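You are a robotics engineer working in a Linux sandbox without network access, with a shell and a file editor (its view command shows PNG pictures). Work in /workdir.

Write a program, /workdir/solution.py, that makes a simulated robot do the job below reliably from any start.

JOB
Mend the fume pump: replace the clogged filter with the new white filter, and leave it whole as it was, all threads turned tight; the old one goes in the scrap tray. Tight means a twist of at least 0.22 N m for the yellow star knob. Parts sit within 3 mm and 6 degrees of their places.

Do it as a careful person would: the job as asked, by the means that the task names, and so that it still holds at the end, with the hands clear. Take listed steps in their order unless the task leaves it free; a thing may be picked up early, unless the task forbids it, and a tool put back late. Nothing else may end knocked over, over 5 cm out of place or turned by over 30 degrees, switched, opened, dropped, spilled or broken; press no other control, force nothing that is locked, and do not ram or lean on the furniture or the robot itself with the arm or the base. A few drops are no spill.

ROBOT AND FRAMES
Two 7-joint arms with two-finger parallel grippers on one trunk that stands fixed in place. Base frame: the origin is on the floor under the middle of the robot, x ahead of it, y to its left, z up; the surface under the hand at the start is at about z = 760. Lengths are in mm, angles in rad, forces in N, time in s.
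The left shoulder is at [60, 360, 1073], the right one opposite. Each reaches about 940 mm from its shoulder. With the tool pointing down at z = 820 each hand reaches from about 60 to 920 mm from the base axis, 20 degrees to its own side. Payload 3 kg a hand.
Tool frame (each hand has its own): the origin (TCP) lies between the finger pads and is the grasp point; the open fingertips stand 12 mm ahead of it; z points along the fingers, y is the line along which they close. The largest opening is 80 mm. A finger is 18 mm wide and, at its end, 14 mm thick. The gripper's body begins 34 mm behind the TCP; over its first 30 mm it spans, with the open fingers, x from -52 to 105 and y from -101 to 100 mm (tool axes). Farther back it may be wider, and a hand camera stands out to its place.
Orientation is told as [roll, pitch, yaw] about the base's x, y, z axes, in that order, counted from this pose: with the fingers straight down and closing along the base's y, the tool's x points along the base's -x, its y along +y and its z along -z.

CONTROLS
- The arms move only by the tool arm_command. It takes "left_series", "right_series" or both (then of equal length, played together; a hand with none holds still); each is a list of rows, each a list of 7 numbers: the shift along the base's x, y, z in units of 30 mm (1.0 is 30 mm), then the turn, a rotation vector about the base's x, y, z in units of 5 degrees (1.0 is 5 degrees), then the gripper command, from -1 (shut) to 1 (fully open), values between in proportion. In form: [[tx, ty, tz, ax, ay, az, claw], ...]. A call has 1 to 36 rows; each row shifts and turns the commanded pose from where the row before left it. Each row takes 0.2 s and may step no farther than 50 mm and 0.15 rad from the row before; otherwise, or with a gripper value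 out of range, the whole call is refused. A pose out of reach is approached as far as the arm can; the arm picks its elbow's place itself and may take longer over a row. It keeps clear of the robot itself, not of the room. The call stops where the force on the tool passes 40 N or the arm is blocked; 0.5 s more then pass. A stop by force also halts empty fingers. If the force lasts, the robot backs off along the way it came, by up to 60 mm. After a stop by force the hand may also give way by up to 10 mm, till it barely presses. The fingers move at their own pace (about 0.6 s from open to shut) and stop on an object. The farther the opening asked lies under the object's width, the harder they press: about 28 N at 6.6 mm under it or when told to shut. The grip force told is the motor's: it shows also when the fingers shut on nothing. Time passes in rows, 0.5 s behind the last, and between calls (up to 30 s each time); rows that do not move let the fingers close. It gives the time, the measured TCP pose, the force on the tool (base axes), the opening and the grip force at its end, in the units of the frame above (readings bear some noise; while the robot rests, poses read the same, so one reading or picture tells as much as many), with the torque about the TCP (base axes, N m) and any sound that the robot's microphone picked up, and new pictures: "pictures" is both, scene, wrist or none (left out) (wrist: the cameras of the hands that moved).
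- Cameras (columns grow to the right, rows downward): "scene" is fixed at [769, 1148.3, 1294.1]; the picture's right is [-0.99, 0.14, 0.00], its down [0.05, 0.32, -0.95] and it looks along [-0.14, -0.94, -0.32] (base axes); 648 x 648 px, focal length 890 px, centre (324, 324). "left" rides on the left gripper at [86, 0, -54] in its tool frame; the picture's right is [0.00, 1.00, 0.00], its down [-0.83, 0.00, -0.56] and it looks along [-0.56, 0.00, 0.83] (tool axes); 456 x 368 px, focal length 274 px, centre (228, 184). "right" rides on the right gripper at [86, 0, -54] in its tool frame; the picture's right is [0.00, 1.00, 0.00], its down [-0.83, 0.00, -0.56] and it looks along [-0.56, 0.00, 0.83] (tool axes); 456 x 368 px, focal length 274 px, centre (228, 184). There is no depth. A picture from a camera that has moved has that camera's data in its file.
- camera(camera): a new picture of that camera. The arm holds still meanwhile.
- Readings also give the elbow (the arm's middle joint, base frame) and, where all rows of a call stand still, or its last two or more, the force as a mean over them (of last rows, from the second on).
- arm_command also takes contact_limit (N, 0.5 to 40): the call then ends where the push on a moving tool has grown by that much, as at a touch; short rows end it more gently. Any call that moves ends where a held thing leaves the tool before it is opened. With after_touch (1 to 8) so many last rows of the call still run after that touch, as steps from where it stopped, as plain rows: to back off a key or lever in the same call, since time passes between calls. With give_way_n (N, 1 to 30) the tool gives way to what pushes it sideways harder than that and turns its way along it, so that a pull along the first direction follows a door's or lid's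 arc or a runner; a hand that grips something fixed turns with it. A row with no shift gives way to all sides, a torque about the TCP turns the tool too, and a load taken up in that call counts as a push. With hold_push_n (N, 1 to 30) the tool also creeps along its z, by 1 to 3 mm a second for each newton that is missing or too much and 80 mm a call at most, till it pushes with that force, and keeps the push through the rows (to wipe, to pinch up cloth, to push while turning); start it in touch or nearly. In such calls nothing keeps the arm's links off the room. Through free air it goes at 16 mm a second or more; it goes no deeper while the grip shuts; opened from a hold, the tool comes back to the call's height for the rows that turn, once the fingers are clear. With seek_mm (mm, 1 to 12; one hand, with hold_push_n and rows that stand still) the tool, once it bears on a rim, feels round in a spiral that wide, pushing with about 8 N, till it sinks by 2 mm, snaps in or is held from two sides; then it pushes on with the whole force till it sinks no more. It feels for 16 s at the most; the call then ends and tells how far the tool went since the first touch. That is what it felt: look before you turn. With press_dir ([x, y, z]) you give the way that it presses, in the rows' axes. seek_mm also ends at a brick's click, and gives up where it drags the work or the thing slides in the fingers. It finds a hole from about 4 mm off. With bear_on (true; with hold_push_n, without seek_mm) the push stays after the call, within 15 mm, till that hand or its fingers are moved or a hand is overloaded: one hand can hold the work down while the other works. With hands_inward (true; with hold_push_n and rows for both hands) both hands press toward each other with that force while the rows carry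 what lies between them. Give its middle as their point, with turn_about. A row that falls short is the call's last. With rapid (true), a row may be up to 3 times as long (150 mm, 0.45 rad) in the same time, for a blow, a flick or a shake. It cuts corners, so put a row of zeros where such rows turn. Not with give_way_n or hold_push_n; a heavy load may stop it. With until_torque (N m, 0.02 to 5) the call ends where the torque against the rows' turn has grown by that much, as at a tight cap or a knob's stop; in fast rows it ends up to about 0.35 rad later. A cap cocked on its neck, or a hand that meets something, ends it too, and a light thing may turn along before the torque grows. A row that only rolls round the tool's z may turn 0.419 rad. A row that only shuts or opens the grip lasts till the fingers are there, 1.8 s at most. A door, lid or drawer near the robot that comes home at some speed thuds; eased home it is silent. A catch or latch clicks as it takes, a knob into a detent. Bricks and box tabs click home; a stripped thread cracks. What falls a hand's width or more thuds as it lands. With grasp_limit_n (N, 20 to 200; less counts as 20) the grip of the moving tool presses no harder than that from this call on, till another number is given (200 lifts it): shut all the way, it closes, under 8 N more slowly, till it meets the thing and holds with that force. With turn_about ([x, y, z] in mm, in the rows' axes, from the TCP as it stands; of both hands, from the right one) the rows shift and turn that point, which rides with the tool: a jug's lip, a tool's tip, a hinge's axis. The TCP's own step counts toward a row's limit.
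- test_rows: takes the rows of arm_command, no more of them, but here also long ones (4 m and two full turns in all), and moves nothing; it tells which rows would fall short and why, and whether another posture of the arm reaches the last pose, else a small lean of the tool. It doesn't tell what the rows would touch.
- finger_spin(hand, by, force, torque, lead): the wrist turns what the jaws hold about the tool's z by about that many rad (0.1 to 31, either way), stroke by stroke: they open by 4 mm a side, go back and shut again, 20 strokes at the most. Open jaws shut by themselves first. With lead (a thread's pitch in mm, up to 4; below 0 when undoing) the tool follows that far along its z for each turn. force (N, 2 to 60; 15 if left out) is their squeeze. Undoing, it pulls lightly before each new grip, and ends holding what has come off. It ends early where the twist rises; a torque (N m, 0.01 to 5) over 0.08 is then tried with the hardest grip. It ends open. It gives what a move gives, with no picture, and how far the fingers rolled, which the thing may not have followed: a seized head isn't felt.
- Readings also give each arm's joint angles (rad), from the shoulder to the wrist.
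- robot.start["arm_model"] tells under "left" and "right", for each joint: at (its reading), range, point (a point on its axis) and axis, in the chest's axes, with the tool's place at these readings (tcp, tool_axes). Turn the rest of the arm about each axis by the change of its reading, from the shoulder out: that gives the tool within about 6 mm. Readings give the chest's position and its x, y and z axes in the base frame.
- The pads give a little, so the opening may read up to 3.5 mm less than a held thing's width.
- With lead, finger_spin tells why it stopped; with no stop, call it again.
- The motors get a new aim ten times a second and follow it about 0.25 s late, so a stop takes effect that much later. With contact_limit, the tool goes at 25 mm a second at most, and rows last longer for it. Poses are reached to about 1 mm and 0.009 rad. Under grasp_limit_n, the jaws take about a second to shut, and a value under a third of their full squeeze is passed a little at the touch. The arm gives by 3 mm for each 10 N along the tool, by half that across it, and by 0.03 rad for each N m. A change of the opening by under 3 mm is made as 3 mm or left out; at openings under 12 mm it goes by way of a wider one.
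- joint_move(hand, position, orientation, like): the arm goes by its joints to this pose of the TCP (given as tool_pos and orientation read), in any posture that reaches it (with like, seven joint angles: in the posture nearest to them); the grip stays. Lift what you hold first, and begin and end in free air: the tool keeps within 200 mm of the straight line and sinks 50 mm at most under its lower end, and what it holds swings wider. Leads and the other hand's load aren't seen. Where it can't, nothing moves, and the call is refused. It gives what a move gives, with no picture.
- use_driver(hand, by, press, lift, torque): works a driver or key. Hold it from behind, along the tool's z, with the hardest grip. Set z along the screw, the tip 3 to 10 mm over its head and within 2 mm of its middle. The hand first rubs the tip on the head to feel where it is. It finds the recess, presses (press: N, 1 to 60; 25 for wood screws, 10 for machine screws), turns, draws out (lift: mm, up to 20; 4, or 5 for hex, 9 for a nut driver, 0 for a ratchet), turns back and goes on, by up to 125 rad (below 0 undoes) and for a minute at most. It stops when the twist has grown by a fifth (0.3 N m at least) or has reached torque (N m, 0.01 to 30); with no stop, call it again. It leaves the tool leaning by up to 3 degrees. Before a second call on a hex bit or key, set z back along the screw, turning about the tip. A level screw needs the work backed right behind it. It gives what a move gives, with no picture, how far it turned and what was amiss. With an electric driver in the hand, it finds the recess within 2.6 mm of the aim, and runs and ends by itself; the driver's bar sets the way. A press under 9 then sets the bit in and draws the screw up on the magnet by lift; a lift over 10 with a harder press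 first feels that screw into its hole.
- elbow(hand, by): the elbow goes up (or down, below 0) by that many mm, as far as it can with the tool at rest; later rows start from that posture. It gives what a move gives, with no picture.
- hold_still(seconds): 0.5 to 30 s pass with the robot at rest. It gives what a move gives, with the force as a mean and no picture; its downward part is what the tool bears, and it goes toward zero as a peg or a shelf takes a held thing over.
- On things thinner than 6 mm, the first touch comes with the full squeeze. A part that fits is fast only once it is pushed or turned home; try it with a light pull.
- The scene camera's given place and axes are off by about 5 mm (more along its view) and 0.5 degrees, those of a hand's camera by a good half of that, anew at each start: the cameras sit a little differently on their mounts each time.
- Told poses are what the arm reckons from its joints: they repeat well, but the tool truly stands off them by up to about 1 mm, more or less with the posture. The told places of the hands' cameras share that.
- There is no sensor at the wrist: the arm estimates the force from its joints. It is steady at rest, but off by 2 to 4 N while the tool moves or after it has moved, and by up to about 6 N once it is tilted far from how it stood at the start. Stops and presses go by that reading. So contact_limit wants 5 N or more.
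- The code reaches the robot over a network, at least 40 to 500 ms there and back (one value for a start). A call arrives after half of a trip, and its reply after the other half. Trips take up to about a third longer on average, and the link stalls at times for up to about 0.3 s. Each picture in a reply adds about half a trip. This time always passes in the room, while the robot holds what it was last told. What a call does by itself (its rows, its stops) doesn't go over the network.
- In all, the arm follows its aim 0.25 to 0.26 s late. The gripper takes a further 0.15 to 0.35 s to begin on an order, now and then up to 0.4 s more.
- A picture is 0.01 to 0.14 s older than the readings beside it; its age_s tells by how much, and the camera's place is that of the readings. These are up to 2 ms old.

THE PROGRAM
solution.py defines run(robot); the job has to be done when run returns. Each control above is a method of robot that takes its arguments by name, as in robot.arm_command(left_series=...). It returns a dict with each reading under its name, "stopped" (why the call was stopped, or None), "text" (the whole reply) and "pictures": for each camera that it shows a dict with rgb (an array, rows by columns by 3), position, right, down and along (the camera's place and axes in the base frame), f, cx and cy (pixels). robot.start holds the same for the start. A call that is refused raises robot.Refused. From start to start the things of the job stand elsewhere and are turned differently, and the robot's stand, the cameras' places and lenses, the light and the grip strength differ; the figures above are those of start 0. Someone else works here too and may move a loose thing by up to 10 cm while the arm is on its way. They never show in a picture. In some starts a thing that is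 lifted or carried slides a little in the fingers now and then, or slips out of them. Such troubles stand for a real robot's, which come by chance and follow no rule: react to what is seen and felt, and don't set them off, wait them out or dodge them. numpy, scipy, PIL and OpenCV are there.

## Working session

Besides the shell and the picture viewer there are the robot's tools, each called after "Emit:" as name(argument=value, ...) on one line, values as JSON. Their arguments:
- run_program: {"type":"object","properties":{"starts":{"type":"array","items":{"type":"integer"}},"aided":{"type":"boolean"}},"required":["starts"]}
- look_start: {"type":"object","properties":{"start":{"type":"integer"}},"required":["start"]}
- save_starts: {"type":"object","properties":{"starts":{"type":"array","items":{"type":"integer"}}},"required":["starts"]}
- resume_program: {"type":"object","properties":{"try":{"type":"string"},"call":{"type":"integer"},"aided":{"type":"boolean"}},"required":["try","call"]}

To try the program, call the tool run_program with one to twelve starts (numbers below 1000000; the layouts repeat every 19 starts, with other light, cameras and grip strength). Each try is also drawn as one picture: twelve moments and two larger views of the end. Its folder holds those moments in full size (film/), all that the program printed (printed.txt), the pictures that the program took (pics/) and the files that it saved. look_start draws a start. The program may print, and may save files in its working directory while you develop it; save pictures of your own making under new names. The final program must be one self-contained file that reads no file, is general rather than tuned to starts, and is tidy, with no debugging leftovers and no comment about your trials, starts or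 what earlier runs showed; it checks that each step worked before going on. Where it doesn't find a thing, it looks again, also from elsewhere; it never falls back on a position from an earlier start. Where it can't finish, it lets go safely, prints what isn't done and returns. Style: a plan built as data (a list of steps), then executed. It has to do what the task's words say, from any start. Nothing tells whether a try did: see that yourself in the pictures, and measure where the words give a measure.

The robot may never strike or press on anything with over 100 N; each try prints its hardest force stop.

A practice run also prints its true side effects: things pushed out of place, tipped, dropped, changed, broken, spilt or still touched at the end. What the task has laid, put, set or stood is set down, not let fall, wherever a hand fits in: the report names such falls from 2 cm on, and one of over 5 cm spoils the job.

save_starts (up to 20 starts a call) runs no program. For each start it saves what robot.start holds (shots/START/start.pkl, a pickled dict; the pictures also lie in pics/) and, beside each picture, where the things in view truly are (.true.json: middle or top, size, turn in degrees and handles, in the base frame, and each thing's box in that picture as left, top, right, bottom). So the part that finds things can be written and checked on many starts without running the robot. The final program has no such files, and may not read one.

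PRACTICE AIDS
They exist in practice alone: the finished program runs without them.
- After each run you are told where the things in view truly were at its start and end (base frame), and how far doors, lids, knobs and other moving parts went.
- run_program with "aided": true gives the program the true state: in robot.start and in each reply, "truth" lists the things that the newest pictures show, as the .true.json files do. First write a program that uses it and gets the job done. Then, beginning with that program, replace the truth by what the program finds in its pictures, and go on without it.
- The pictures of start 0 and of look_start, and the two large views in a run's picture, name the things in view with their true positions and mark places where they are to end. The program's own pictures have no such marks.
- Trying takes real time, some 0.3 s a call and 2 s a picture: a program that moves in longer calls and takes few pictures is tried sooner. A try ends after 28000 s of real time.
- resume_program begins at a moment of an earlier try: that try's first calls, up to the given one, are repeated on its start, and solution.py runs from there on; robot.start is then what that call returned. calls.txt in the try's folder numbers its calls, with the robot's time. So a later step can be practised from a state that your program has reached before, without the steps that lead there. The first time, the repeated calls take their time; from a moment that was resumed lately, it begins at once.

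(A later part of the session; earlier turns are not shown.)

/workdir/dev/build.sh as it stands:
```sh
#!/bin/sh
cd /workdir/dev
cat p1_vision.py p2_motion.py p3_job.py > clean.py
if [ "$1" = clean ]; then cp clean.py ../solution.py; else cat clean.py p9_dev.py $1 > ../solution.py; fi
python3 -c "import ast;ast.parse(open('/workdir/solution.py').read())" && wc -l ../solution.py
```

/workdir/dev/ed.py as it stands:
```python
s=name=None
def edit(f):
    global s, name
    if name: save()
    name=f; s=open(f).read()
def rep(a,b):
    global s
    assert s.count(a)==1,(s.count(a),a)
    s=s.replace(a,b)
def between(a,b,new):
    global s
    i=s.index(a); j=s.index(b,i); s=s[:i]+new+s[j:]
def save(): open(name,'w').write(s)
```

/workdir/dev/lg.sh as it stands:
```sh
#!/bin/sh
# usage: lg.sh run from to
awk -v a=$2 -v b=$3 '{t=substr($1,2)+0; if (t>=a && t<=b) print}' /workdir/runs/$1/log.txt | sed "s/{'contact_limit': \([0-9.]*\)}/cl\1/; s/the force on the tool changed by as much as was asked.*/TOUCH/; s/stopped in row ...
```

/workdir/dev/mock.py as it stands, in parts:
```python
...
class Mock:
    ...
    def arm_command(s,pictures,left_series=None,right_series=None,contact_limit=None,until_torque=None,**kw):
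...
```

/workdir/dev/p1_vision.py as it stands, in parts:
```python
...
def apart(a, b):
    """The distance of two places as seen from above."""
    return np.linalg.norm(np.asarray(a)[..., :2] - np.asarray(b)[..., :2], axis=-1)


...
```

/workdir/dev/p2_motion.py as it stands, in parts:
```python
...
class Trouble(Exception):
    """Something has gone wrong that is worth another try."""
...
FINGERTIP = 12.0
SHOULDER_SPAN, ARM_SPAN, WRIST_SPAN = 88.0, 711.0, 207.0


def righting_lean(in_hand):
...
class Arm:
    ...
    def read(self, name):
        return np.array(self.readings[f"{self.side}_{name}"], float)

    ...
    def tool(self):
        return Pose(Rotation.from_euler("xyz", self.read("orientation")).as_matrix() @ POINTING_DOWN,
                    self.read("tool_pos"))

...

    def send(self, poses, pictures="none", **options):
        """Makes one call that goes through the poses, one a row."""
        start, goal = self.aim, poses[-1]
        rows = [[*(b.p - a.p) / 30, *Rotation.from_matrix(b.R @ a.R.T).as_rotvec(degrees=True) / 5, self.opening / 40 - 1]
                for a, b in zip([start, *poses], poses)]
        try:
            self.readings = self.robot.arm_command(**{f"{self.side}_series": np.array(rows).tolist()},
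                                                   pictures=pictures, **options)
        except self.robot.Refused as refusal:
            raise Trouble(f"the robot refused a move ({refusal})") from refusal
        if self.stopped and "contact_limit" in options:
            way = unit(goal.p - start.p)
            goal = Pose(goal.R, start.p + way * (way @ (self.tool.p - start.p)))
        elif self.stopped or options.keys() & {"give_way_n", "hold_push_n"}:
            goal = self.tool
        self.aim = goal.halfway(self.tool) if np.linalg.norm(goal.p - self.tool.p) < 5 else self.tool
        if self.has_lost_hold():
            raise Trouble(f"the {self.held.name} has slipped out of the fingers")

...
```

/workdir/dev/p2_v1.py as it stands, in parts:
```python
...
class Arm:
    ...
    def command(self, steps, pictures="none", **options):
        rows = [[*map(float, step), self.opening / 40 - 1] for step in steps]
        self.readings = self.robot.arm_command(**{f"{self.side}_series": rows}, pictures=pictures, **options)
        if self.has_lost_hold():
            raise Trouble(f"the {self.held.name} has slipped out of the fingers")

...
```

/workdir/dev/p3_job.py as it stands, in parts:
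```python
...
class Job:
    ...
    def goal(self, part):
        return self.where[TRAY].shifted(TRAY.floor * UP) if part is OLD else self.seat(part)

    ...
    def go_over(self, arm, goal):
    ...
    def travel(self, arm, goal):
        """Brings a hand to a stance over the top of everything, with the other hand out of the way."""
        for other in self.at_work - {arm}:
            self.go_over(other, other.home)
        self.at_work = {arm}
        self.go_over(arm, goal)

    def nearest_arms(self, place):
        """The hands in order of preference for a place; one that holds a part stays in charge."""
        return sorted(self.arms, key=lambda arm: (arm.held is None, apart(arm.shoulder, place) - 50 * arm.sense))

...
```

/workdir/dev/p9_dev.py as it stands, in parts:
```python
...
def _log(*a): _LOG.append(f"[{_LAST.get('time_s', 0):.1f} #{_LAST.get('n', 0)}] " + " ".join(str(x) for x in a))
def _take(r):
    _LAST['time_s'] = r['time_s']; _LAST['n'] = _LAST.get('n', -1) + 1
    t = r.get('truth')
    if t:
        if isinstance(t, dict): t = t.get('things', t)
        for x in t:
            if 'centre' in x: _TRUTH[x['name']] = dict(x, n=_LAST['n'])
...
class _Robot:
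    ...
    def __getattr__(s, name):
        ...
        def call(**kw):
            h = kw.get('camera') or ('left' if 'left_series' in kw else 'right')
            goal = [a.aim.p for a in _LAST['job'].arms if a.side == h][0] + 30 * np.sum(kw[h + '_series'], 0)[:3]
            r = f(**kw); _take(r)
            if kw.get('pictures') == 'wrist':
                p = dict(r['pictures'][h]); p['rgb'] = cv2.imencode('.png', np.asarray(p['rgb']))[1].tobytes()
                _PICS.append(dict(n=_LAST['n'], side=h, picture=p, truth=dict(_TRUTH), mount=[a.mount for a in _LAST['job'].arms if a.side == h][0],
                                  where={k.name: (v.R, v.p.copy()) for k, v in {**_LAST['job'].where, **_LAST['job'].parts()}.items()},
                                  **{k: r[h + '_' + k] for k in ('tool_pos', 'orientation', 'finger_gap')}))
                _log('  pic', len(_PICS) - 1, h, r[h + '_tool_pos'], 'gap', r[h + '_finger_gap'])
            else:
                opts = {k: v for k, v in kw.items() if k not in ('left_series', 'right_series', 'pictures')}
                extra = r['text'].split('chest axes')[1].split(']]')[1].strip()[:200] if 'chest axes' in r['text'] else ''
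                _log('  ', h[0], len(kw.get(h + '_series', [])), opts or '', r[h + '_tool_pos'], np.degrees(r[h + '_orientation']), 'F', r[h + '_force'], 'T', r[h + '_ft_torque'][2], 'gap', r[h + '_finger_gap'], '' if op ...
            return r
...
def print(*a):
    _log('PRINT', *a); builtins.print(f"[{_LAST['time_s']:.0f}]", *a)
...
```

```bash
cd /workdir/dev; export OMP_NUM_THREADS=1; cat mock.py; python3 - <<'E'
from ed import *
edit('p2_motion.py')
rep('''SHOULDER_SPAN, ARM_SPAN, WRIST_SPAN = 88.0, 711.0, 207.0
''','''SHOULDER_SPAN, ARM_SPAN, WRIST_SPAN = 88.0, 711.0, 207.0
USUAL_POSTURE = [0.0, -0.4, 0.0, 2.3, 0.0, 1.2, 0.2]
''')
rep('''    def send(self, poses, pictures="none", **options):''','''    def command(self, control, **arguments):
        try:
            self.readings = getattr(self.robot, control)(**arguments)
        except self.robot.Refused as refusal:
            raise Trouble(f"the robot refused a move ({refusal})") from refusal

    @property
    def wound_up(self):
        """Whether the shoulder's joints have turned so far against each other that they may reach their ends."""
        return abs(self.read("joint angles")[2]) > 1.2

    def unwind(self):
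        self.command("joint_move", hand=self.side, position=self.read("tool_pos").tolist(),
                     orientation=self.read("orientation").tolist(), like=USUAL_POSTURE)
        self.aim = self.tool

    def send(self, poses, pictures="none", **options):''')
rep('''        try:
            self.readings = self.robot.arm_command(**{f"{self.side}_series": np.array(rows).tolist()},
                                                   pictures=pictures, **options)
        except self.robot.Refused as refusal:
            raise Trouble(f"the robot refused a move ({refusal})") from refusal
''','''        self.command("arm_command", **{f"{self.side}_series": np.array(rows).tolist()}, pictures=pictures, **options)
''')
edit('p3_job.py')
rep('''        self.at_work = {arm}
        self.go_over(arm, goal)
''','''        self.at_work = {arm}
        if arm.wound_up and apart(arm.tool.p, goal.p) > 12:
            self.go_over(arm, arm.home)
            arm.unwind()
        self.go_over(arm, goal)
''')
edit('p9_dev.py')
rep('''            h = kw.get('camera') or''','''            if name == 'joint_move':
                r = f(**kw); _take(r); h = kw['hand']; _log('  UNWIND', h, r[h + '_tool_pos'], r[h + '_joint angles'], r['stopped']); builtins.print('unwind', h); return r
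            h = kw.get('camera') or''')
rep("""'gap', r[h + '_finger_gap'], '' if opts""","""'gap', r[h + '_finger_gap'], 'J', np.array(r[h + '_joint angles'])[[0, 1, 2, 4]], '' if opts""")
save()
E
./build.sh; python3 mock.py 0 | tail -5
```

```text
import sys, importlib, numpy as np, traceback
sys.path.insert(0,'/workdir/dev')
import clean as S
from clean import *
from util import truth
np.set_printoptions(suppress=True,precision=1,linewidth=200)
class Mock:
    class Refused(Exception): pass
    def __init__(s,stud,filt,verbose=False):
        s.v=verbose; s.t=0; s.calls=0; s.pics=0
        s.T={'left':upright((472,231),1133)@Pose(POINTING_DOWN,np.zeros(3)),'right':upright((656,-232),1105)@Pose(POINTING_DOWN,np.zeros(3))}
        s.yaw={'left':0.,'right':0.}; s.gap={'left':80.,'right':80.}; s.held={'left':None,'right':None}
        s.W={PUMP:upright(stud,BENCH),TRAY:upright(np.add(stud,(30,245)),BENCH),NEW:upright(filt,BENCH)}
        for p in (OLD,DISC,COVER,KNOB): s.W[p]=upright(stud,BENCH+p.seat,17)
        s.thread=2200.; s.start=s.reply(None,'right'); s.notes=[]
    def reply(s,stopped,h):
        r={'stopped':stopped,'time_s':s.t,'text':'','pictures':{}}
        for k,T in s.T.items():
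            sense=1 if k=='right' else -1; az=np.degrees(np.arctan2(T.p[1]+360*sense,T.p[0]-60))
            r.update({k+'_tool_pos':list(T.p),k+'_orientation':list(Rotation.from_matrix(T.R@POINTING_DOWN).as_euler('xyz')),k+'_finger_gap':s.gap[k],k+'_grip_force':0,k+'_force':[0,0,0],
              k+'_ft_torque':[0,0,max(0,s.thread-2200)*0.01+np.random.randn()*0.1+0.05],k+'_joint angles':[0]*6+[np.radians(12-sense*(s.yaw[k]-az))]})
        return r
    def camera(s,camera):
        T=s.T[camera]; s.pics+=1; s.t+=0.5; r=s.reply(None,camera)
        r['pictures'][camera]=dict(rgb=np.full((368,456,3),128,np.uint8),f=274,cx=228,cy=184,position=T.place(CAMERA),right=T.R@[0,1,0],down=T.R@[-.829,0,-.559],along=T.R@[-.559,0,.829]); return r
    def arm_command(s,pictures,left_series=None,right_series=None,contact_limit=None,until_torque=None,**kw):
        h='left' if left_series else 'right'; rows=np.array(left_series or right_series); assert 1<=len(rows)<=36; s.calls+=1; s.t+=0.8; stopped=None; th0=s.thread
        for row in rows:
            w=np.radians(row[3:6]*5); d=row[:3]*30; T=s.T[h]; a=np.linalg.norm(w)
            assert np.linalg.norm(d)<=50 and -1<=row[6]<=1 and (a<=0.15 or (a<=0.419 and abs(w@T.R[:,2])/a>0.9999)),(row,a)
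            s.t+=0.2 if not contact_limit else max(0.2,np.linalg.norm(d)/25)
            g=(row[6]+1)*40
            if s.held[h] and g>s.held[h][0].grip_width:
                p=s.held[h][0]; s.held[h]=None; s.t+=0.8
                if s.v: print('release',p.name,s.W[p].p,round(s.yaw[h]))
            if not s.held[h]:
                for p in (KNOB,COVER,DISC,OLD,NEW):
                    if g<p.grip_width and np.linalg.norm(s.W[p].place(p.grip_height*UP)-T.p)<3:
                        s.held[h]=(p,T.inverse()@s.W[p]); s.t+=0.8
                        if s.v: print('grip',h,p.name,T.p,round(s.yaw[h]),round(180-T.tilt))
                        if not (p is KNOB and s.W[p].p[2]>800): s.notes.append(f"{p.name.split()[-1][:2]}{h[0]}({T.p[0]-s.W[PUMP].p[0]:.0f},{T.p[1]-s.W[PUMP].p[1]:.0f})y{s.yaw[h]:.0f}l{180-T.tilt:.0f}")
            s.gap[h]=s.held[h][0].grip_width if s.held[h] else g
            N=Pose(Rotation.from_rotvec(w).as_matrix()@T.R,T.p+d); dy=np.degrees(w[2])
            if s.held[h]:
                p,ih=s.held[h]; P=N@ih; on=apart(P.p,s.W[PUMP].p)<3
                floor=BENCH+(p.seat if on else 2*(apart(P.p,s.W[TRAY].p)<30))
                if p is KNOB and on:
                    floor=BENCH+141+6.1-s.thread/360
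                    if P.p[2]<floor+1.2: s.thread=max(0,s.thread-dy)
                    if s.thread>0 and P.p[2]>floor+2.5: assert contact_limit; stopped='touch'; break
                    if until_torque and s.thread>max(2200,th0)+45: dy+=s.thread-2245; s.thread=2245; N=Pose(turn(UP,dy)@T.R,N.p); stopped='torque'
                    if kw.get('give_way_n') or kw.get('hold_push_n'): N=N.shifted((BENCH+141+6.1-s.thread/360-P.p[2])*UP); P=N@ih; floor=-1
                if P.p[2]<floor-0.01 and (contact_limit or p is not KNOB or not on): assert contact_limit,(p.name,P.p); N=N.shifted((floor-P.p[2])*UP); stopped='touch'
                s.W[p]=N@ih
            s.T[h]=N; s.yaw[h]+=dy
            sh=np.array([60,360*(1 if h=='left' else -1),1073]); wr=N.p-207*N.R[:,2]
            if np.hypot(apart(wr,sh)-88,wr[2]-1073)>719: print('OUT OF REACH',h,N.p,s.yaw[h])
            if stopped: break
        return s.camera(h) if pictures=='wrist' else s.reply(stopped,h)
def patch(m):
    def vis(view,thing): return pick(view.clear,view.project(m.W[thing].place(thing.core[0][1]))).mean()>0.3
    def near(view,thing,pose,radius=10): return (copy.deepcopy(m.W[thing]),0.8) if vis(view,thing) and apart(pose.p,m.W[thing].p)<radius else (None,0)
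    def wide(view,thing,rests,allowed): return (copy.deepcopy(m.W[thing]),0.8) if vis(view[0],thing) and allowed(m.W[thing].p[None])[0] else (None,0)
    def bench(view):
        pl=grid(np.arange(300,1000,5),np.arange(-800,100,5),(BENCH,)); r=pl-m.W[PUMP].p
        room=np.minimum.reduce([r[:,0]+150,110-r[:,0],r[:,1]+700,-55-r[:,1],apart(pl,m.W[NEW].p)-40]); return np.c_[pl[:,:2],room][room>12]
    S.seek_near,S.seek_wide,S.seek_held,S.free_bench=near,wide,lambda v,p,e:(copy.deepcopy(m.W[p]),0.8),bench
    S.calibrate=lambda s:(np.zeros(6),s[0][2])
if __name__=='__main__':
    for i in map(int,sys.argv[1:]):
        T=truth(i); m=Mock(T['yellow star knob']['centre'][:2],T['white filter']['centre'][:2],len(sys.argv)==2); patch(m)
        try: S.run(m)
        except Exception: traceback.print_exc()
        print(i,m.W[PUMP].p[:2],f't={m.t:.0f} calls={m.calls} pics={m.pics} tq={(m.thread-2200)*.01:.2f}',' '.join(m.notes[3:]))
1505 ../solution.py
release yellow star knob [735.   20.  901.1] -41
grip right yellow star knob [735.   20.  918.1] 199 0
release yellow star knob [735.   20.  900.9] 115
The pump is mended.
0 [735.  20.] t=540 calls=252 pics=40 tq=0.44 fir(-54,-176)y18l30 dir(-90,-295)y8l0 cor(-55,-455)y-7l0 knr(10,-295)y7l0
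```

Emit:
run_program(starts=[200,201,202,203,204,205,206,207,208,209,210,211], aided=true)

```text
start 200: the program ran to its end; ended at 562 s after 259 calls; force stops 0; side effects: none; picture: runs/020_start200/film.png
truly, at the start (base frame, mm): white filter middle [692.0, -257.0, 782.0], turned -141.0 degrees; clamp disc middle [785.0, -80.0, 877.0], turned -90.0 degrees; clear cover middle [785.0, -80.0, 861.0], turned -90.0 degrees; yellow star knob middle [785.0, -80.0, 912.0], turned -90.0 degrees; clogged filter middle [785.0, -80.0, 848.0], turned -90.0 degrees; scrap tray top [815.0, 165.0, 762.0], turned -90.0 degrees; scrap tray middle [815.0, 165.0, 770.0], turned -90.0 degrees
truly, at the end (base frame, mm): white filter middle [785.0, -82.0, 848.0], turned -132.0 degrees; clamp disc middle [784.0, -82.0, 877.0], turned -94.0 degrees; clear cover middle [785.0, -82.0, 860.0], turned -94.0 degrees; clogged filter middle [813.0, 164.0, 784.0], turned -73.0 degrees; scrap tray top [815.0, 165.0, 762.0], turned -90.0 degrees
truly, parts that move: cell tester button slides from 0 (shut) to 7 (open) mm: -0 at the start, -0 to -0 on the way, -0 at the end; parts scale tare button slides from 0 (shut) to 2 (open) mm: -0 at the start, -0 to -0 on the way, -0 at the end; reflow plate dial turns from 0 (shut) to 120 (open) degrees: 0 at the start, 0 to 0 on the way, 0 at the end
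[562] The pump is mended.

start 201: the program ran to its end; ended at 701 s after 289 calls; force stops 0; side effects: none; picture: runs/020_start201/film.png
truly, at the start (base frame, mm): white filter middle [641.0, -216.0, 782.0], turned -8.0 degrees; clamp disc middle [635.0, -80.0, 877.0], turned -90.0 degrees; clear cover middle [635.0, -80.0, 861.0], turned -90.0 degrees; yellow star knob middle [635.0, -80.0, 912.0], turned -90.0 degrees; clogged filter middle [635.0, -80.0, 848.0], turned -90.0 degrees; scrap tray top [665.0, 165.0, 762.0], turned -90.0 degrees; scrap tray middle [665.0, 165.0, 770.0], turned -90.0 degrees; fume pump middle [635.0, -43.0, 836.0], turned -90.0 degrees; cross screwdriver middle [775.0, 160.0, 772.0], turned -87.0 degrees; parts scale tare button middle [784.0, 305.0, 779.0], slid to -0.0 (shut 0.0, open 2.0); nut middle [797.0, 31.0, 765.0], turned -90.0 degrees; pliers middle [842.0, 170.0, 768.0], turned -96.0 degrees
truly, at the end (base frame, mm): white filter middle [634.0, -82.0, 848.0], turned 1.0 degrees; clamp disc middle [633.0, -82.0, 877.0], turned -91.0 degrees; clear cover middle [634.0, -82.0, 860.0], turned -93.0 degrees; yellow star knob middle [634.0, -82.0, 912.0], turned 6.0 degrees; clogged filter middle [663.0, 166.0, 784.0], turned -119.0 degrees; scrap tray top [665.0, 165.0, 762.0], turned -90.0 degrees
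truly, parts that move: parts scale tare button slides from 0 (shut) to 2 (open) mm: -0 at the start, -0 to -0 on the way, -0 at the end; cell tester button slides from 0 (shut) to 7 (open) mm: -0 at the start, -0 to -0 on the way, -0 at the end; reflow plate dial turns from 0 (shut) to 120 (open) degrees: 0 at the start, 0 to 0 on the way, 0 at the end; cell tester contact slides from 0 (shut) to 7 (open) mm: -0 at the start, -0 to -0 on the way, -0 at the end
[306] Trouble with the step 'put the clogged filter in the scrap tray': the scrap tray is not under the clogged filter.
[343] Trouble with the step 'put the clogged filter in the scrap tray': the scrap tray is not under the clogged filter.
[701] The pump is mended.

start 202: the program ran to its end; ended at 770 s after 331 calls; force stops 0; side effects: none; picture: runs/020_start202/film.png
truly, at the start (base frame, mm): white filter middle [774.0, -230.0, 782.0], turned 152.0 degrees; clamp disc middle [735.0, -80.0, 877.0], turned -90.0 degrees; clear cover middle [735.0, -80.0, 861.0], turned -90.0 degrees; yellow star knob middle [735.0, -80.0, 912.0], turned -90.0 degrees; clogged filter middle [735.0, -80.0, 848.0], turned -90.0 degrees; scrap tray top [765.0, 165.0, 762.0], turned -90.0 degrees; scrap tray middle [765.0, 165.0, 770.0], turned -90.0 degrees; fume pump middle [735.0, -43.0, 836.0], turned -90.0 degrees
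truly, at the end (base frame, mm): white filter middle [733.0, -82.0, 848.0], turned 136.0 degrees; clamp disc middle [734.0, -81.0, 877.0], turned -47.0 degrees; clear cover middle [734.0, -81.0, 860.0], turned -88.0 degrees; yellow star knob middle [733.0, -82.0, 912.0], turned 18.0 degrees; clogged filter middle [762.0, 165.0, 784.0], turned -80.0 degrees; scrap tray top [765.0, 165.0, 762.0], turned -90.0 degrees
truly, parts that move: cell tester button slides from 0 (shut) to 7 (open) mm: -0 at the start, -0 to -0 on the way, -0 at the end; parts scale tare button slides from 0 (shut) to 2 (open) mm: -0 at the start, -0 to -0 on the way, -0 at the end; reflow plate dial turns from 0 (shut) to 120 (open) degrees: 0 at the start, 0 to 0 on the way, 0 at the end; cell tester contact slides from 0 (shut) to 7 (open) mm: -0 at the start, -0 to -0 on the way, -0 at the end
[263] Trouble with the step 'put the clogged filter in the scrap tray': the clogged filter has slipped out of the fingers.
[394] Trouble with the step 'fit the new filter': the white filter has slipped out of the fingers.
[429] Trouble with the step 'fit the new filter': the white filter has slipped out of the fingers.
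[471] Trouble with the step 'fit the new filter': the white filter has slipped out of the fingers.
[769] The pump is mended.

start 203: the program ran to its end; ended at 535 s after 253 calls; force stops 0; side effects: none; picture: runs/020_start203/film.png
truly, at the start (base frame, mm): white filter middle [798.0, -163.0, 782.0], turned 11.0 degrees; clamp disc middle [735.0, 20.0, 877.0], turned -90.0 degrees; clear cover middle [735.0, 20.0, 861.0], turned -90.0 degrees; yellow star knob middle [735.0, 20.0, 912.0], turned -90.0 degrees; clogged filter middle [735.0, 20.0, 848.0], turned -90.0 degrees; scrap tray top [765.0, 265.0, 762.0], turned -90.0 degrees; scrap tray middle [765.0, 265.0, 770.0], turned -90.0 degrees
truly, at the end (base frame, mm): white filter middle [735.0, 19.0, 848.0], turned 24.0 degrees; clamp disc middle [735.0, 19.0, 877.0], turned -85.0 degrees; clear cover middle [735.0, 19.0, 860.0], turned -88.0 degrees; yellow star knob middle [735.0, 19.0, 912.0], turned 25.0 degrees; clogged filter middle [763.0, 264.0, 784.0], turned -71.0 degrees; scrap tray top [765.0, 265.0, 762.0], turned -90.0 degrees
truly, parts that move: cell tester button slides from 0 (shut) to 7 (open) mm: -0 at the start, -0 to -0 on the way, -0 at the end; parts scale tare button slides from 0 (shut) to 2 (open) mm: -0 at the start, -0 to -0 on the way, -0 at the end; reflow plate dial turns from 0 (shut) to 120 (open) degrees: 0 at the start, 0 to 0 on the way, 0 at the end; cell tester contact slides from 0 (shut) to 7 (open) mm: -0 at the start, -0 to -0 on the way, -0 at the end
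[535] The pump is mended.

start 204: the program ran to its end; ended at 599 s after 268 calls; force stops 0; side effects: none; picture: runs/020_start204/film.png
truly, at the start (base frame, mm): white filter middle [632.0, -142.0, 782.0], turned 171.0 degrees; clamp disc middle [685.0, -30.0, 877.0], turned -90.0 degrees; clear cover middle [685.0, -30.0, 861.0], turned -90.0 degrees; yellow star knob middle [685.0, -30.0, 912.0], turned -90.0 degrees; clogged filter middle [685.0, -30.0, 848.0], turned -90.0 degrees; scrap tray top [715.0, 215.0, 762.0], turned -90.0 degrees; scrap tray middle [715.0, 215.0, 770.0], turned -90.0 degrees; fume pump middle [685.0, 7.0, 836.0], turned -90.0 degrees
truly, at the end (base frame, mm): white filter middle [683.0, -32.0, 848.0], turned 175.0 degrees; clamp disc middle [684.0, -32.0, 877.0], turned -66.0 degrees; clear cover middle [684.0, -33.0, 860.0], turned -92.0 degrees; yellow star knob middle [684.0, -32.0, 912.0], turned 73.0 degrees; clogged filter middle [714.0, 214.0, 784.0], turned -65.0 degrees; scrap tray top [715.0, 215.0, 762.0], turned -90.0 degrees
truly, parts that move: cell tester button slides from 0 (shut) to 7 (open) mm: -0 at the start, -0 to -0 on the way, -0 at the end; parts scale tare button slides from 0 (shut) to 2 (open) mm: -0 at the start, -0 to -0 on the way, -0 at the end; reflow plate dial turns from 0 (shut) to 120 (open) degrees: 0 at the start, 0 to 0 on the way, 0 at the end; cell tester contact slides from 0 (shut) to 7 (open) mm: -0 at the start, -0 to -0 on the way, -0 at the end
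[219] Trouble with the step 'set the clamp disc aside': the clamp disc has slipped out of the fingers.
[598] The pump is mended.

start 205: the program ran to its end; ended at 516 s after 254 calls; force stops 0; side effects: none; picture: runs/020_start205/film.png
truly, at the start (base frame, mm): white filter middle [694.0, -210.0, 782.0], turned 64.0 degrees; clamp disc middle [735.0, -80.0, 877.0], turned -90.0 degrees; clear cover middle [735.0, -80.0, 861.0], turned -90.0 degrees; yellow star knob middle [735.0, -80.0, 912.0], turned -90.0 degrees; clogged filter middle [735.0, -80.0, 848.0], turned -90.0 degrees; scrap tray top [765.0, 165.0, 762.0], turned -90.0 degrees; scrap tray middle [765.0, 165.0, 770.0], turned -90.0 degrees; fume pump middle [735.0, -43.0, 836.0], turned -90.0 degrees
truly, at the end (base frame, mm): white filter middle [734.0, -82.0, 848.0], turned 67.0 degrees; clamp disc middle [735.0, -82.0, 877.0], turned -92.0 degrees; clear cover middle [735.0, -82.0, 860.0], turned -94.0 degrees; yellow star knob middle [735.0, -82.0, 912.0], turned 22.0 degrees; clogged filter middle [763.0, 166.0, 784.0], turned -65.0 degrees; scrap tray top [765.0, 165.0, 762.0], turned -90.0 degrees
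truly, parts that move: cell tester button slides from 0 (shut) to 7 (open) mm: -0 at the start, -0 to -0 on the way, -0 at the end; parts scale tare button slides from 0 (shut) to 2 (open) mm: -0 at the start, -0 to -0 on the way, -0 at the end; reflow plate dial turns from 0 (shut) to 120 (open) degrees: 0 at the start, 0 to 0 on the way, 0 at the end
[516] The pump is mended.

start 206: the program ran to its end; ended at 564 s after 252 calls; force stops 0; side effects: none; picture: runs/020_start206/film.png
truly, at the start (base frame, mm): white filter middle [658.0, -195.0, 782.0], turned 65.0 degrees; clamp disc middle [635.0, -30.0, 877.0], turned -90.0 degrees; clear cover middle [635.0, -30.0, 861.0], turned -90.0 degrees; yellow star knob middle [635.0, -30.0, 912.0], turned -90.0 degrees; clogged filter middle [635.0, -30.0, 848.0], turned -90.0 degrees; scrap tray top [665.0, 215.0, 762.0], turned -90.0 degrees; scrap tray middle [665.0, 215.0, 770.0], turned -90.0 degrees; fume pump middle [635.0, 7.0, 836.0], turned -90.0 degrees; cross screwdriver middle [775.0, 210.0, 772.0], turned -87.0 degrees
truly, at the end (base frame, mm): white filter middle [634.0, -32.0, 848.0], turned 47.0 degrees; clamp disc middle [635.0, -31.0, 877.0], turned -83.0 degrees; clear cover middle [634.0, -31.0, 860.0], turned -92.0 degrees; yellow star knob middle [634.0, -32.0, 912.0], turned 9.0 degrees; clogged filter middle [662.0, 216.0, 784.0], turned -69.0 degrees; scrap tray top [666.0, 215.0, 762.0], turned -90.0 degrees
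truly, parts that move: cell tester button slides from 0 (shut) to 7 (open) mm: -0 at the start, -0 to -0 on the way, -0 at the end; parts scale tare button slides from 0 (shut) to 2 (open) mm: -0 at the start, -0 to -0 on the way, -0 at the end; reflow plate dial turns from 0 (shut) to 120 (open) degrees: 0 at the start, 0 to 0 on the way, 0 at the end; cell tester contact slides from 0 (shut) to 7 (open) mm: -0 at the start, -0 to -0 on the way, -0 at the end
[564] The pump is mended.

start 207: the program ran to its end; ended at 697 s after 298 calls; force stops 0; side effects: none; picture: runs/020_start207/film.png
truly, at the start (base frame, mm): white filter middle [732.0, -111.0, 782.0], turned -152.0 degrees; clamp disc middle [685.0, 20.0, 877.0], turned -90.0 degrees; clear cover middle [685.0, 20.0, 861.0], turned -90.0 degrees; yellow star knob middle [685.0, 20.0, 912.0], turned -90.0 degrees; clogged filter middle [685.0, 20.0, 848.0], turned -90.0 degrees; scrap tray top [715.0, 265.0, 762.0], turned -90.0 degrees; magnifying glass middle [1030.0, -60.0, 1129.0], turned -90.0 degrees; scrap tray middle [715.0, 265.0, 770.0], turned -90.0 degrees; hex key middle [815.0, -140.0, 762.0], turned -85.0 degrees; fume pump middle [685.0, 57.0, 836.0], turned -90.0 degrees; marker pen middle [815.0, -300.0, 769.0], turned -94.0 degrees
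truly, at the end (base frame, mm): white filter middle [685.0, 19.0, 848.0], turned -166.0 degrees; clamp disc middle [684.0, 19.0, 877.0], turned -39.0 degrees; clear cover middle [684.0, 19.0, 860.0], turned -174.0 degrees; yellow star knob middle [684.0, 18.0, 912.0], turned -39.0 degrees; clogged filter middle [714.0, 265.0, 784.0], turned -69.0 degrees; scrap tray top [715.0, 265.0, 762.0], turned -90.0 degrees
truly, parts that move: cell tester button slides from 0 (shut) to 7 (open) mm: -0 at the start, -0 to -0 on the way, -0 at the end; parts scale tare button slides from 0 (shut) to 2 (open) mm: -0 at the start, -0 to -0 on the way, -0 at the end; reflow plate dial turns from 0 (shut) to 120 (open) degrees: 0 at the start, 0 to 0 on the way, 0 at the end; cell tester contact slides from 0 (shut) to 7 (open) mm: -0 at the start, -0 to -0 on the way, -0 at the end; top drawer unit drawer slides from 0 (shut) to 455 (open) mm: 0 at the start, 0 to 0 on the way, 0 at the end
[382] Trouble with the step 'put the cover back': the clear cover has slipped out of the fingers.
[697] The pump is mended.

start 208: the program ran to its end; ended at 554 s after 267 calls; force stops 0; side effects: none; picture: runs/020_start208/film.png
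truly, at the start (base frame, mm): white filter middle [657.0, -217.0, 782.0], turned 6.0 degrees; clamp disc middle [735.0, 20.0, 877.0], turned -90.0 degrees; clear cover middle [735.0, 20.0, 861.0], turned -90.0 degrees; yellow star knob middle [735.0, 20.0, 912.0], turned -90.0 degrees; clogged filter middle [735.0, 20.0, 848.0], turned -90.0 degrees; scrap tray top [765.0, 265.0, 762.0], turned -90.0 degrees; marker pen middle [865.0, -300.0, 769.0], turned -94.0 degrees; scrap tray middle [765.0, 265.0, 770.0], turned -90.0 degrees; hex key middle [865.0, -140.0, 762.0], turned -85.0 degrees; fume pump middle [735.0, 57.0, 836.0], turned -90.0 degrees
truly, at the end (base frame, mm): white filter middle [735.0, 17.0, 848.0], turned 16.0 degrees; clamp disc middle [735.0, 17.0, 877.0], turned -89.0 degrees; clear cover middle [735.0, 17.0, 860.0], turned -96.0 degrees; yellow star knob middle [735.0, 17.0, 912.0], turned 3.0 degrees; clogged filter middle [763.0, 265.0, 784.0], turned -71.0 degrees; scrap tray top [766.0, 265.0, 762.0], turned -90.0 degrees
truly, parts that move: cell tester button slides from 0 (shut) to 7 (open) mm: -0 at the start, -0 to -0 on the way, -0 at the end; parts scale tare button slides from 0 (shut) to 2 (open) mm: -0 at the start, -0 to -0 on the way, -0 at the end; reflow plate dial turns from 0 (shut) to 120 (open) degrees: 0 at the start, 0 to 0 on the way, 0 at the end; cell tester contact slides from 0 (shut) to 7 (open) mm: -0 at the start, -0 to -0 on the way, -0 at the end
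[554] The pump is mended.

start 209: the program ran to its end; ended at 509 s after 253 calls; force stops 0; side effects: none; picture: runs/020_start209/film.png
truly, at the start (base frame, mm): white filter middle [681.0, -156.0, 782.0], turned 121.0 degrees; clamp disc middle [735.0, 20.0, 877.0], turned -90.0 degrees; clear cover middle [735.0, 20.0, 861.0], turned -90.0 degrees; yellow star knob middle [735.0, 20.0, 912.0], turned -90.0 degrees; clogged filter middle [735.0, 20.0, 848.0], turned -90.0 degrees; scrap tray top [765.0, 265.0, 762.0], turned -90.0 degrees; scrap tray middle [765.0, 265.0, 770.0], turned -90.0 degrees
truly, at the end (base frame, mm): white filter middle [734.0, 18.0, 848.0], turned 130.0 degrees; clamp disc middle [734.0, 18.0, 877.0], turned -84.0 degrees; clear cover middle [734.0, 19.0, 860.0], turned -93.0 degrees; yellow star knob middle [734.0, 18.0, 912.0], turned 70.0 degrees; clogged filter middle [761.0, 265.0, 784.0], turned -71.0 degrees; scrap tray top [765.0, 265.0, 762.0], turned -90.0 degrees
truly, parts that move: cell tester button slides from 0 (shut) to 7 (open) mm: -0 at the start, -0 to -0 on the way, -0 at the end; parts scale tare button slides from 0 (shut) to 2 (open) mm: -0 at the start, -0 to -0 on the way, -0 at the end; reflow plate dial turns from 0 (shut) to 120 (open) degrees: 0 at the start, 0 to 0 on the way, 0 at the end; cell tester contact slides from 0 (shut) to 7 (open) mm: -0 at the start, -0 to -0 on the way, -0 at the end
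[509] The pump is mended.

start 210: the program ran to its end; ended at 811 s after 214 calls; force stops 0; side effects: none; picture: runs/020_start210/film.png
truly, at the start (base frame, mm): white filter middle [564.0, -106.0, 782.0], turned 4.0 degrees; clamp disc middle [635.0, 20.0, 877.0], turned -90.0 degrees; clear cover middle [635.0, 20.0, 861.0], turned -90.0 degrees; yellow star knob middle [635.0, 20.0, 912.0], turned -90.0 degrees; clogged filter middle [635.0, 20.0, 848.0], turned -90.0 degrees; scrap tray top [665.0, 265.0, 762.0], turned -90.0 degrees; marker pen middle [765.0, -300.0, 769.0], turned -94.0 degrees; hex key middle [765.0, -140.0, 762.0], turned -85.0 degrees; scrap tray middle [665.0, 265.0, 770.0], turned -90.0 degrees; pasted lamp board middle [830.0, -280.0, 762.0], turned -98.0 degrees; fume pump middle [635.0, 57.0, 836.0], turned -90.0 degrees
truly, at the end (base frame, mm): white filter middle [564.0, -106.0, 782.0], turned 4.0 degrees; clamp disc middle [548.0, -231.0, 767.0], turned -88.0 degrees; clear cover middle [587.0, -390.0, 800.0], turned -131.0 degrees; yellow star knob middle [638.0, -226.0, 771.0], turned -167.0 degrees; clogged filter middle [664.0, 266.0, 784.0], turned -62.0 degrees; scrap tray top [665.0, 265.0, 762.0], turned -90.0 degrees
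truly, parts that move: cell tester button slides from 0 (shut) to 7 (open) mm: -0 at the start, -0 to -0 on the way, -0 at the end; parts scale tare button slides from 0 (shut) to 2 (open) mm: -0 at the start, -0 to -0 on the way, -0 at the end; reflow plate dial turns from 0 (shut) to 120 (open) degrees: 0 at the start, 0 to 0 on the way, 0 at the end; cell tester contact slides from 0 (shut) to 7 (open) mm: -0 at the start, -0 to -0 on the way, -0 at the end; top drawer unit drawer slides from 0 (shut) to 455 (open) mm: 0 at the start, 0 to 0 on the way, 0 at the end
[258] Trouble with the step 'put the clogged filter in the scrap tray': the scrap tray is not under the clogged filter.
[286] Trouble with the step 'put the clogged filter in the scrap tray': the clogged filter has slipped out of the fingers.
unwind left
[422] Trouble with the step 'put the clogged filter in the scrap tray': the clogged filter is nowhere to be seen.
[607] Trouble with the step 'put the clogged filter in the scrap tray': the clogged filter is nowhere to be seen.
unwind right
[781] Trouble with the step 'put the clogged filter in the scrap tray': the clogged filter is nowhere to be seen.
[810] Not done: put the clogged filter in the scrap tray; fit the new filter; put the clamp disc back; put the cover back; screw the knob on tight.

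start 211: the program ran to its end; ended at 560 s after 265 calls; force stops 0; side effects: none; picture: runs/020_start211/film.png
truly, at the start (base frame, mm): white filter middle [783.0, -186.0, 782.0], turned -103.0 degrees; clamp disc middle [735.0, -30.0, 877.0], turned -90.0 degrees; clear cover middle [735.0, -30.0, 861.0], turned -90.0 degrees; yellow star knob middle [735.0, -30.0, 912.0], turned -90.0 degrees; clogged filter middle [735.0, -30.0, 848.0], turned -90.0 degrees; scrap tray top [765.0, 215.0, 762.0], turned -90.0 degrees; scrap tray middle [765.0, 215.0, 770.0], turned -90.0 degrees; fume pump middle [735.0, 7.0, 836.0], turned -90.0 degrees; cross screwdriver middle [875.0, 210.0, 772.0], turned -87.0 degrees; hex key middle [865.0, -190.0, 762.0], turned -85.0 degrees
truly, at the end (base frame, mm): white filter middle [733.0, -32.0, 848.0], turned -112.0 degrees; clamp disc middle [734.0, -32.0, 877.0], turned -90.0 degrees; clear cover middle [735.0, -32.0, 860.0], turned -92.0 degrees; yellow star knob middle [734.0, -32.0, 912.0], turned 21.0 degrees; clogged filter middle [763.0, 215.0, 784.0], turned -72.0 degrees; scrap tray top [765.0, 215.0, 762.0], turned -90.0 degrees
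truly, parts that move: cell tester button slides from 0 (shut) to 7 (open) mm: -0 at the start, -0 to -0 on the way, -0 at the end; parts scale tare button slides from 0 (shut) to 2 (open) mm: -0 at the start, -0 to -0 on the way, -0 at the end; reflow plate dial turns from 0 (shut) to 120 (open) degrees: 0 at the start, 0 to 0 on the way, 0 at the end; cell tester contact slides from 0 (shut) to 7 (open) mm: -0 at the start, -0 to -0 on the way, -0 at the end
[560] The pump is mended.
```

```bash
cd /workdir/dev; ./lg.sh 020_start210 235 345 200 | grep -v "^\S* \S* [lr] [0-9]* \[" ; echo; ./lg.sh 020_start201 285 345 200| grep -v "^\S* \S* [lr] [0-9]* \["; cat pk.py vt.py
```

```text
[235.6 #104] pic 19 left [552.3,238.8,1090.0] gap 80.0
[239.2 #106] pic 20 left [634.6,17.8,918.1] gap 77.0
[239.2 #106] seek_near fume pump [634.9 17.5 835.5] head -0 tilt 0.0 r=0.59 (0.0s) TRUE [635.0,57.0,836.0] yaw -90.0 tilt 0
[239.2 #106] seek_near clogged filter [634.9 17.7 847.7] head -0 tilt 0.0 r=0.73 (0.1s) TRUE [635.0,20.0,848.0] yaw -90.0 tilt 0
[242.5 #108] l 8 cl8 [635.0,17.9,873.0] [ -0.2 -30.1 -30.8] F [-0.2,-0.3,-0.2] T 0.13 gap 77.0 J [ 0.6 0.5 -0. 0.3] 
[248.7 #110] l 19 cl10 [635.2,18.3,966.0] [ 0.3 -30.2 -31. ] F [-0.8,-0.1,-1.0] T 0.0 gap 51.2 J [ 0.7 0.3 -0.2 0.2] 
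[252.5 #112] pic 21 left [547.6,283.9,979.7] gap 51.2
[252.5 #112] seek_held clogged filter [548. 283.4 954.6] head 22 tilt 0.2 r=0.64 (0.8s) TRUE [547.0,285.0,955.0] yaw -68.0 tilt 0
[252.5 #112] seek_near scrap tray [663.2 263.5 769.5] head 0 tilt 0.0 r=0.83 (0.1s) TRUE [665.0,265.0,770.0] yaw -90.0 tilt 0
[256.7 #114] pic 22 left [662.5,264.1,861.2] gap 51.2
[256.7 #114] seek_held clogged filter [663. 263.2 836.3] head 22 tilt 0.6 r=0.65 (0.8s) TRUE [662.0,265.0,836.0] yaw -68.0 tilt 0
[258.4 #115] seek_near scrap tray [674. 263.9 769.5] head -0 tilt 0.0 r=0.57 (0.0s) TRUE [665.0,265.0,770.0] yaw -90.0 tilt 0
[258.4 #115] PRINT Trouble with the step 'put the clogged filter in the scrap tray': the scrap tray is not under the clogged filter.
[258.4 #115] STEP put the clogged filter in the scrap tray
[263.3 #117] pic 23 left [613.5,431.6,853.4] gap 51.2
[263.3 #117] seek_held clogged filter [614. 431. 828.6] head 38 tilt 0.3 r=0.76 (0.8s) TRUE [613.0,433.0,828.0] yaw -52.0 tilt 1
[267.9 #119] l 11 cl7.0 [614.1,431.7,807.1] [ 0.1 -30.9 7.3] F [-1.2,-0.6,1.0] T 0.02 gap 51.2 J [ 0.3 0.6 -0.3 2.2] row11 TOUCH
[270.8 #122] pic 24 left [613.3,431.4,851.7] gap 67.2
[270.8 #122] seek_near clogged filter [614.6 430.8 781.6] head 38 tilt 0.0 r=0.84 (0.1s) TRUE [613.0,433.0,782.0] yaw -52.0 tilt 0
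[273.2 #124] pic 25 left [614.9,430.6,852.2] gap 77.2
[273.2 #124] seek_near clogged filter [614.3 430.6 781.6] head 38 tilt 0.0 r=0.85 (0.1s) TRUE [613.0,433.0,782.0] yaw -52.0 tilt 0
[276.4 #126] l 8 cl8 [614.4,431.1,806.4] [ -0.3 -29.9 7.5] F [0.7,2.0,1.0] T 0.02 gap 77.2 J [ 0.3 0.6 -0.3 2.1] 
[282.6 #129] pic 26 left [563.1,281.0,979.9] gap 51.2
[282.6 #129] seek_held clogged filter [563.1 280.3 955.6] head 22 tilt 0.2 r=0.67 (1.0s) TRUE [563.0,282.0,956.0] yaw -68.0 tilt 0
[282.6 #129] seek_near scrap tray [663.1 263.8 769.5] head -0 tilt 0.0 r=0.79 (0.1s) TRUE [665.0,265.0,770.0] yaw -90.0 tilt 0
[286.4 #130] PRINT Trouble with the step 'put the clogged filter in the scrap tray': the clogged filter has slipped out of the fingers.
[289.4 #132] STEP put the clogged filter in the scrap tray
[292.2 #134] pic 27 left [605.9,236.9,1030.3] gap 80.0
[296.5 #136] pic 28 left [646.9,326.3,1030.4] gap 80.0
[296.5 #136] seek_fallen clogged filter [794.8 128.9 786.2] head -0 tilt 82.1 r=0.43 (23.1s) TRUE [664.0,266.0,784.0] yaw -62.0 tilt 0
[323.6 #138] pic 29 left [601.4,92.8,1029.9] gap 80.0
[327.9 #140] pic 30 left [661.2,169.6,1030.4] gap 80.0
[327.9 #140] seek_fallen clogged filter [666.3 112. 785.1] head 90 tilt 88.4 r=0.47 (19.2s) TRUE [664.0,266.0,784.0] yaw -62.0 tilt 0

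[287.4 #108] l 8 cl8 [635.4,-79.7,872.6] [ -0.2 -30.2 -37.6] F [-0.1,-0.5,0.8] T -0.02 gap 77.0 J [ 0.8 0.7 -0.1 0.4] 
[294.2 #110] l 19 cl10 [635.4,-79.6,965.2] [ -0.2 -30.1 -37.6] F [-0.9,-0.2,-1.6] T -0.1 gap 50.4 J [ 0.9 0.5 -0.2 0.3] 
[298.6 #112] pic 21 left [557.2,201.7,979.8] gap 50.4
[298.6 #112] seek_held clogged filter [557.9 202.4 954.7] head 20 tilt 0.8 r=0.64 (0.8s) TRUE [558.0,202.0,955.0] yaw -69.0 tilt 0
[298.6 #112] seek_near scrap tray [662.9 166.6 769.5] head -0 tilt 0.0 r=0.83 (0.1s) TRUE [665.0,165.0,770.0] yaw -90.0 tilt 0
[303.7 #114] pic 22 left [662.2,166.2,861.2] gap 50.4
[303.7 #114] seek_held clogged filter [662.3 166.6 836.2] head 20 tilt 0.2 r=0.64 (0.8s) TRUE [663.0,166.0,836.0] yaw -69.0 tilt 0
[306.0 #115] seek_near scrap tray [672.4 166.6 769.5] head -0 tilt 0.0 r=0.61 (0.0s) TRUE [665.0,165.0,770.0] yaw -90.0 tilt 0
[306.0 #115] PRINT Trouble with the step 'put the clogged filter in the scrap tray': the scrap tray is not under the clogged filter.
[306.0 #115] STEP put the clogged filter in the scrap tray
[311.6 #117] pic 23 left [643.3,334.2,854.0] gap 50.4
[311.6 #117] seek_held clogged filter [644.1 334.6 828.9] head 35 tilt 0.4 r=0.78 (0.9s) TRUE [644.0,334.0,829.0] yaw -54.0 tilt 0
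[317.4 #119] l 11 cl7.0 [643.8,334.3,807.1] [ -0.1 -30.8 -2.4] F [0.1,0.3,-0.1] T -0.05 gap 50.4 J [-0.4 0.7 0.6 1. ] row11 TOUCH
[321.5 #122] pic 24 left [643.2,334.2,851.8] gap 67.3
[321.5 #122] seek_near clogged filter [644.6 335. 781.6] head 35 tilt 0.0 r=0.76 (0.1s) TRUE [645.0,334.0,782.0] yaw -54.0 tilt 0
[324.9 #124] pic 25 left [644.5,334.9,851.8] gap 77.4
[324.9 #124] seek_near clogged filter [644.4 335.3 781.6] head 35 tilt 0.0 r=0.76 (0.1s) TRUE [645.0,334.0,782.0] yaw -54.0 tilt 0
[329.0 #126] l 8 cl8 [644.3,335.6,806.9] [ -0.2 -29.8 -2. ] F [-0.9,-0.2,0.1] T -0.03 gap 77.4 J [-0.3 0.7 0.6 1.1] 
[335.7 #129] pic 26 left [564.6,201.3,979.4] gap 50.5
[335.7 #129] seek_held clogged filter [564.9 201.8 954.2] head 20 tilt 0.2 r=0.65 (0.9s) TRUE [565.0,201.0,954.0] yaw -69.0 tilt 0
[335.7 #129] seek_near scrap tray [662.6 166.6 769.5] head 0 tilt 0.0 r=0.83 (0.0s) TRUE [665.0,165.0,770.0] yaw -90.0 tilt 0
[340.9 #131] pic 27 left [662.0,166.2,860.9] gap 50.5
[340.9 #131] seek_held clogged filter [662.5 166.9 836.1] head 19 tilt 0.5 r=0.65 (0.9s) TRUE [663.0,166.0,836.0] yaw -69.0 tilt 1
[343.3 #132] seek_near scrap tray [672.2 166.8 769.5] head -0 tilt 0.0 r=0.59 (0.0s) TRUE [665.0,165.0,770.0] yaw -90.0 tilt 0
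[343.3 #132] PRINT Trouble with the step 'put the clogged filter in the scrap tray': the scrap tray is not under the clogged filter.
[343.3 #132] STEP put the clogged filter in the scrap tray
import pickle
from vt import *
def load(run):
    return pickle.load(open(f'/workdir/runs/{run}/pics.pkl','rb'))
THINGS = {t.name: t for t in (PUMP, TRAY, KNOB, COVER, DISC, OLD, NEW)}
def pview(e, mount=None):
    p = dict(e['picture']); p['rgb'] = cv2.imdecode(np.frombuffer(p['rgb'], np.uint8), 1)
    tool = Pose(Rotation.from_euler('xyz', e['orientation']).as_matrix() @ R0, np.array(e['tool_pos'], float))
    v = View(p, tool, e['finger_gap'], e['mount'] if mount is None else mount); v.rgb = p['rgb']
    v.where = {THINGS[k]: Pose(*x) for k, x in e['where'].items()}
    v.parts = {k: x for k, x in v.where.items() if isinstance(k, Part)}
    v.truth = e['truth']
    return v
import sys, time; sys.path.insert(0, '/workdir/dev')
import p1_vision as V
from p1_vision import *
from util import entries
from PIL import Image
np.set_printoptions(suppress=True,precision=2,linewidth=200)
R0 = np.diag([-1.0, 1.0, -1.0])
def mkview(c, r, mount=np.zeros(6)):
    tool = Pose(Rotation.from_euler('xyz', r[c + '_orientation']).as_matrix() @ R0, np.array(r[c + '_tool_pos'], float))
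    v = View(r['pictures'][c], tool, r[c + '_finger_gap'], mount); v.rgb = np.asarray(r['pictures'][c]['rgb']); return v
def draw(view, items, scale=2, crop=None):
    im = cv2.resize(view.rgb.astype(np.uint8), None, fx=scale, fy=scale, interpolation=cv2.INTER_CUBIC if scale>=1 else cv2.INTER_AREA)
    for part, pose in items:
        if pose is None: continue
        _, uv, n, sign = view.outline(part, pose)
        ok = pick(view.clear, uv) > 0
        for p, s, o in zip(uv, sign, ok):
            if np.abs(p).max()<2000: cv2.circle(im, tuple(((p * scale - 0.5) * 16).astype(int)), 16, (0, 0, 255) if not o else (0, 255, 0) if s else (255, 0, 255), -1, cv2.LINE_AA, 4)
    if crop is not None:
        c, h = crop; im = cv2.getRectSubPix(im, (2 * h, 2 * h), tuple(map(float, c * scale)))
    return im
def sheet(ims, cols, out='/workdir/tmp/z.png'):
    ims = ims + [0 * ims[0]] * (-len(ims) % cols)
    Image.fromarray(np.vstack([np.hstack(ims[i:i + cols]) for i in range(0, len(ims), cols)])).save(out)
```

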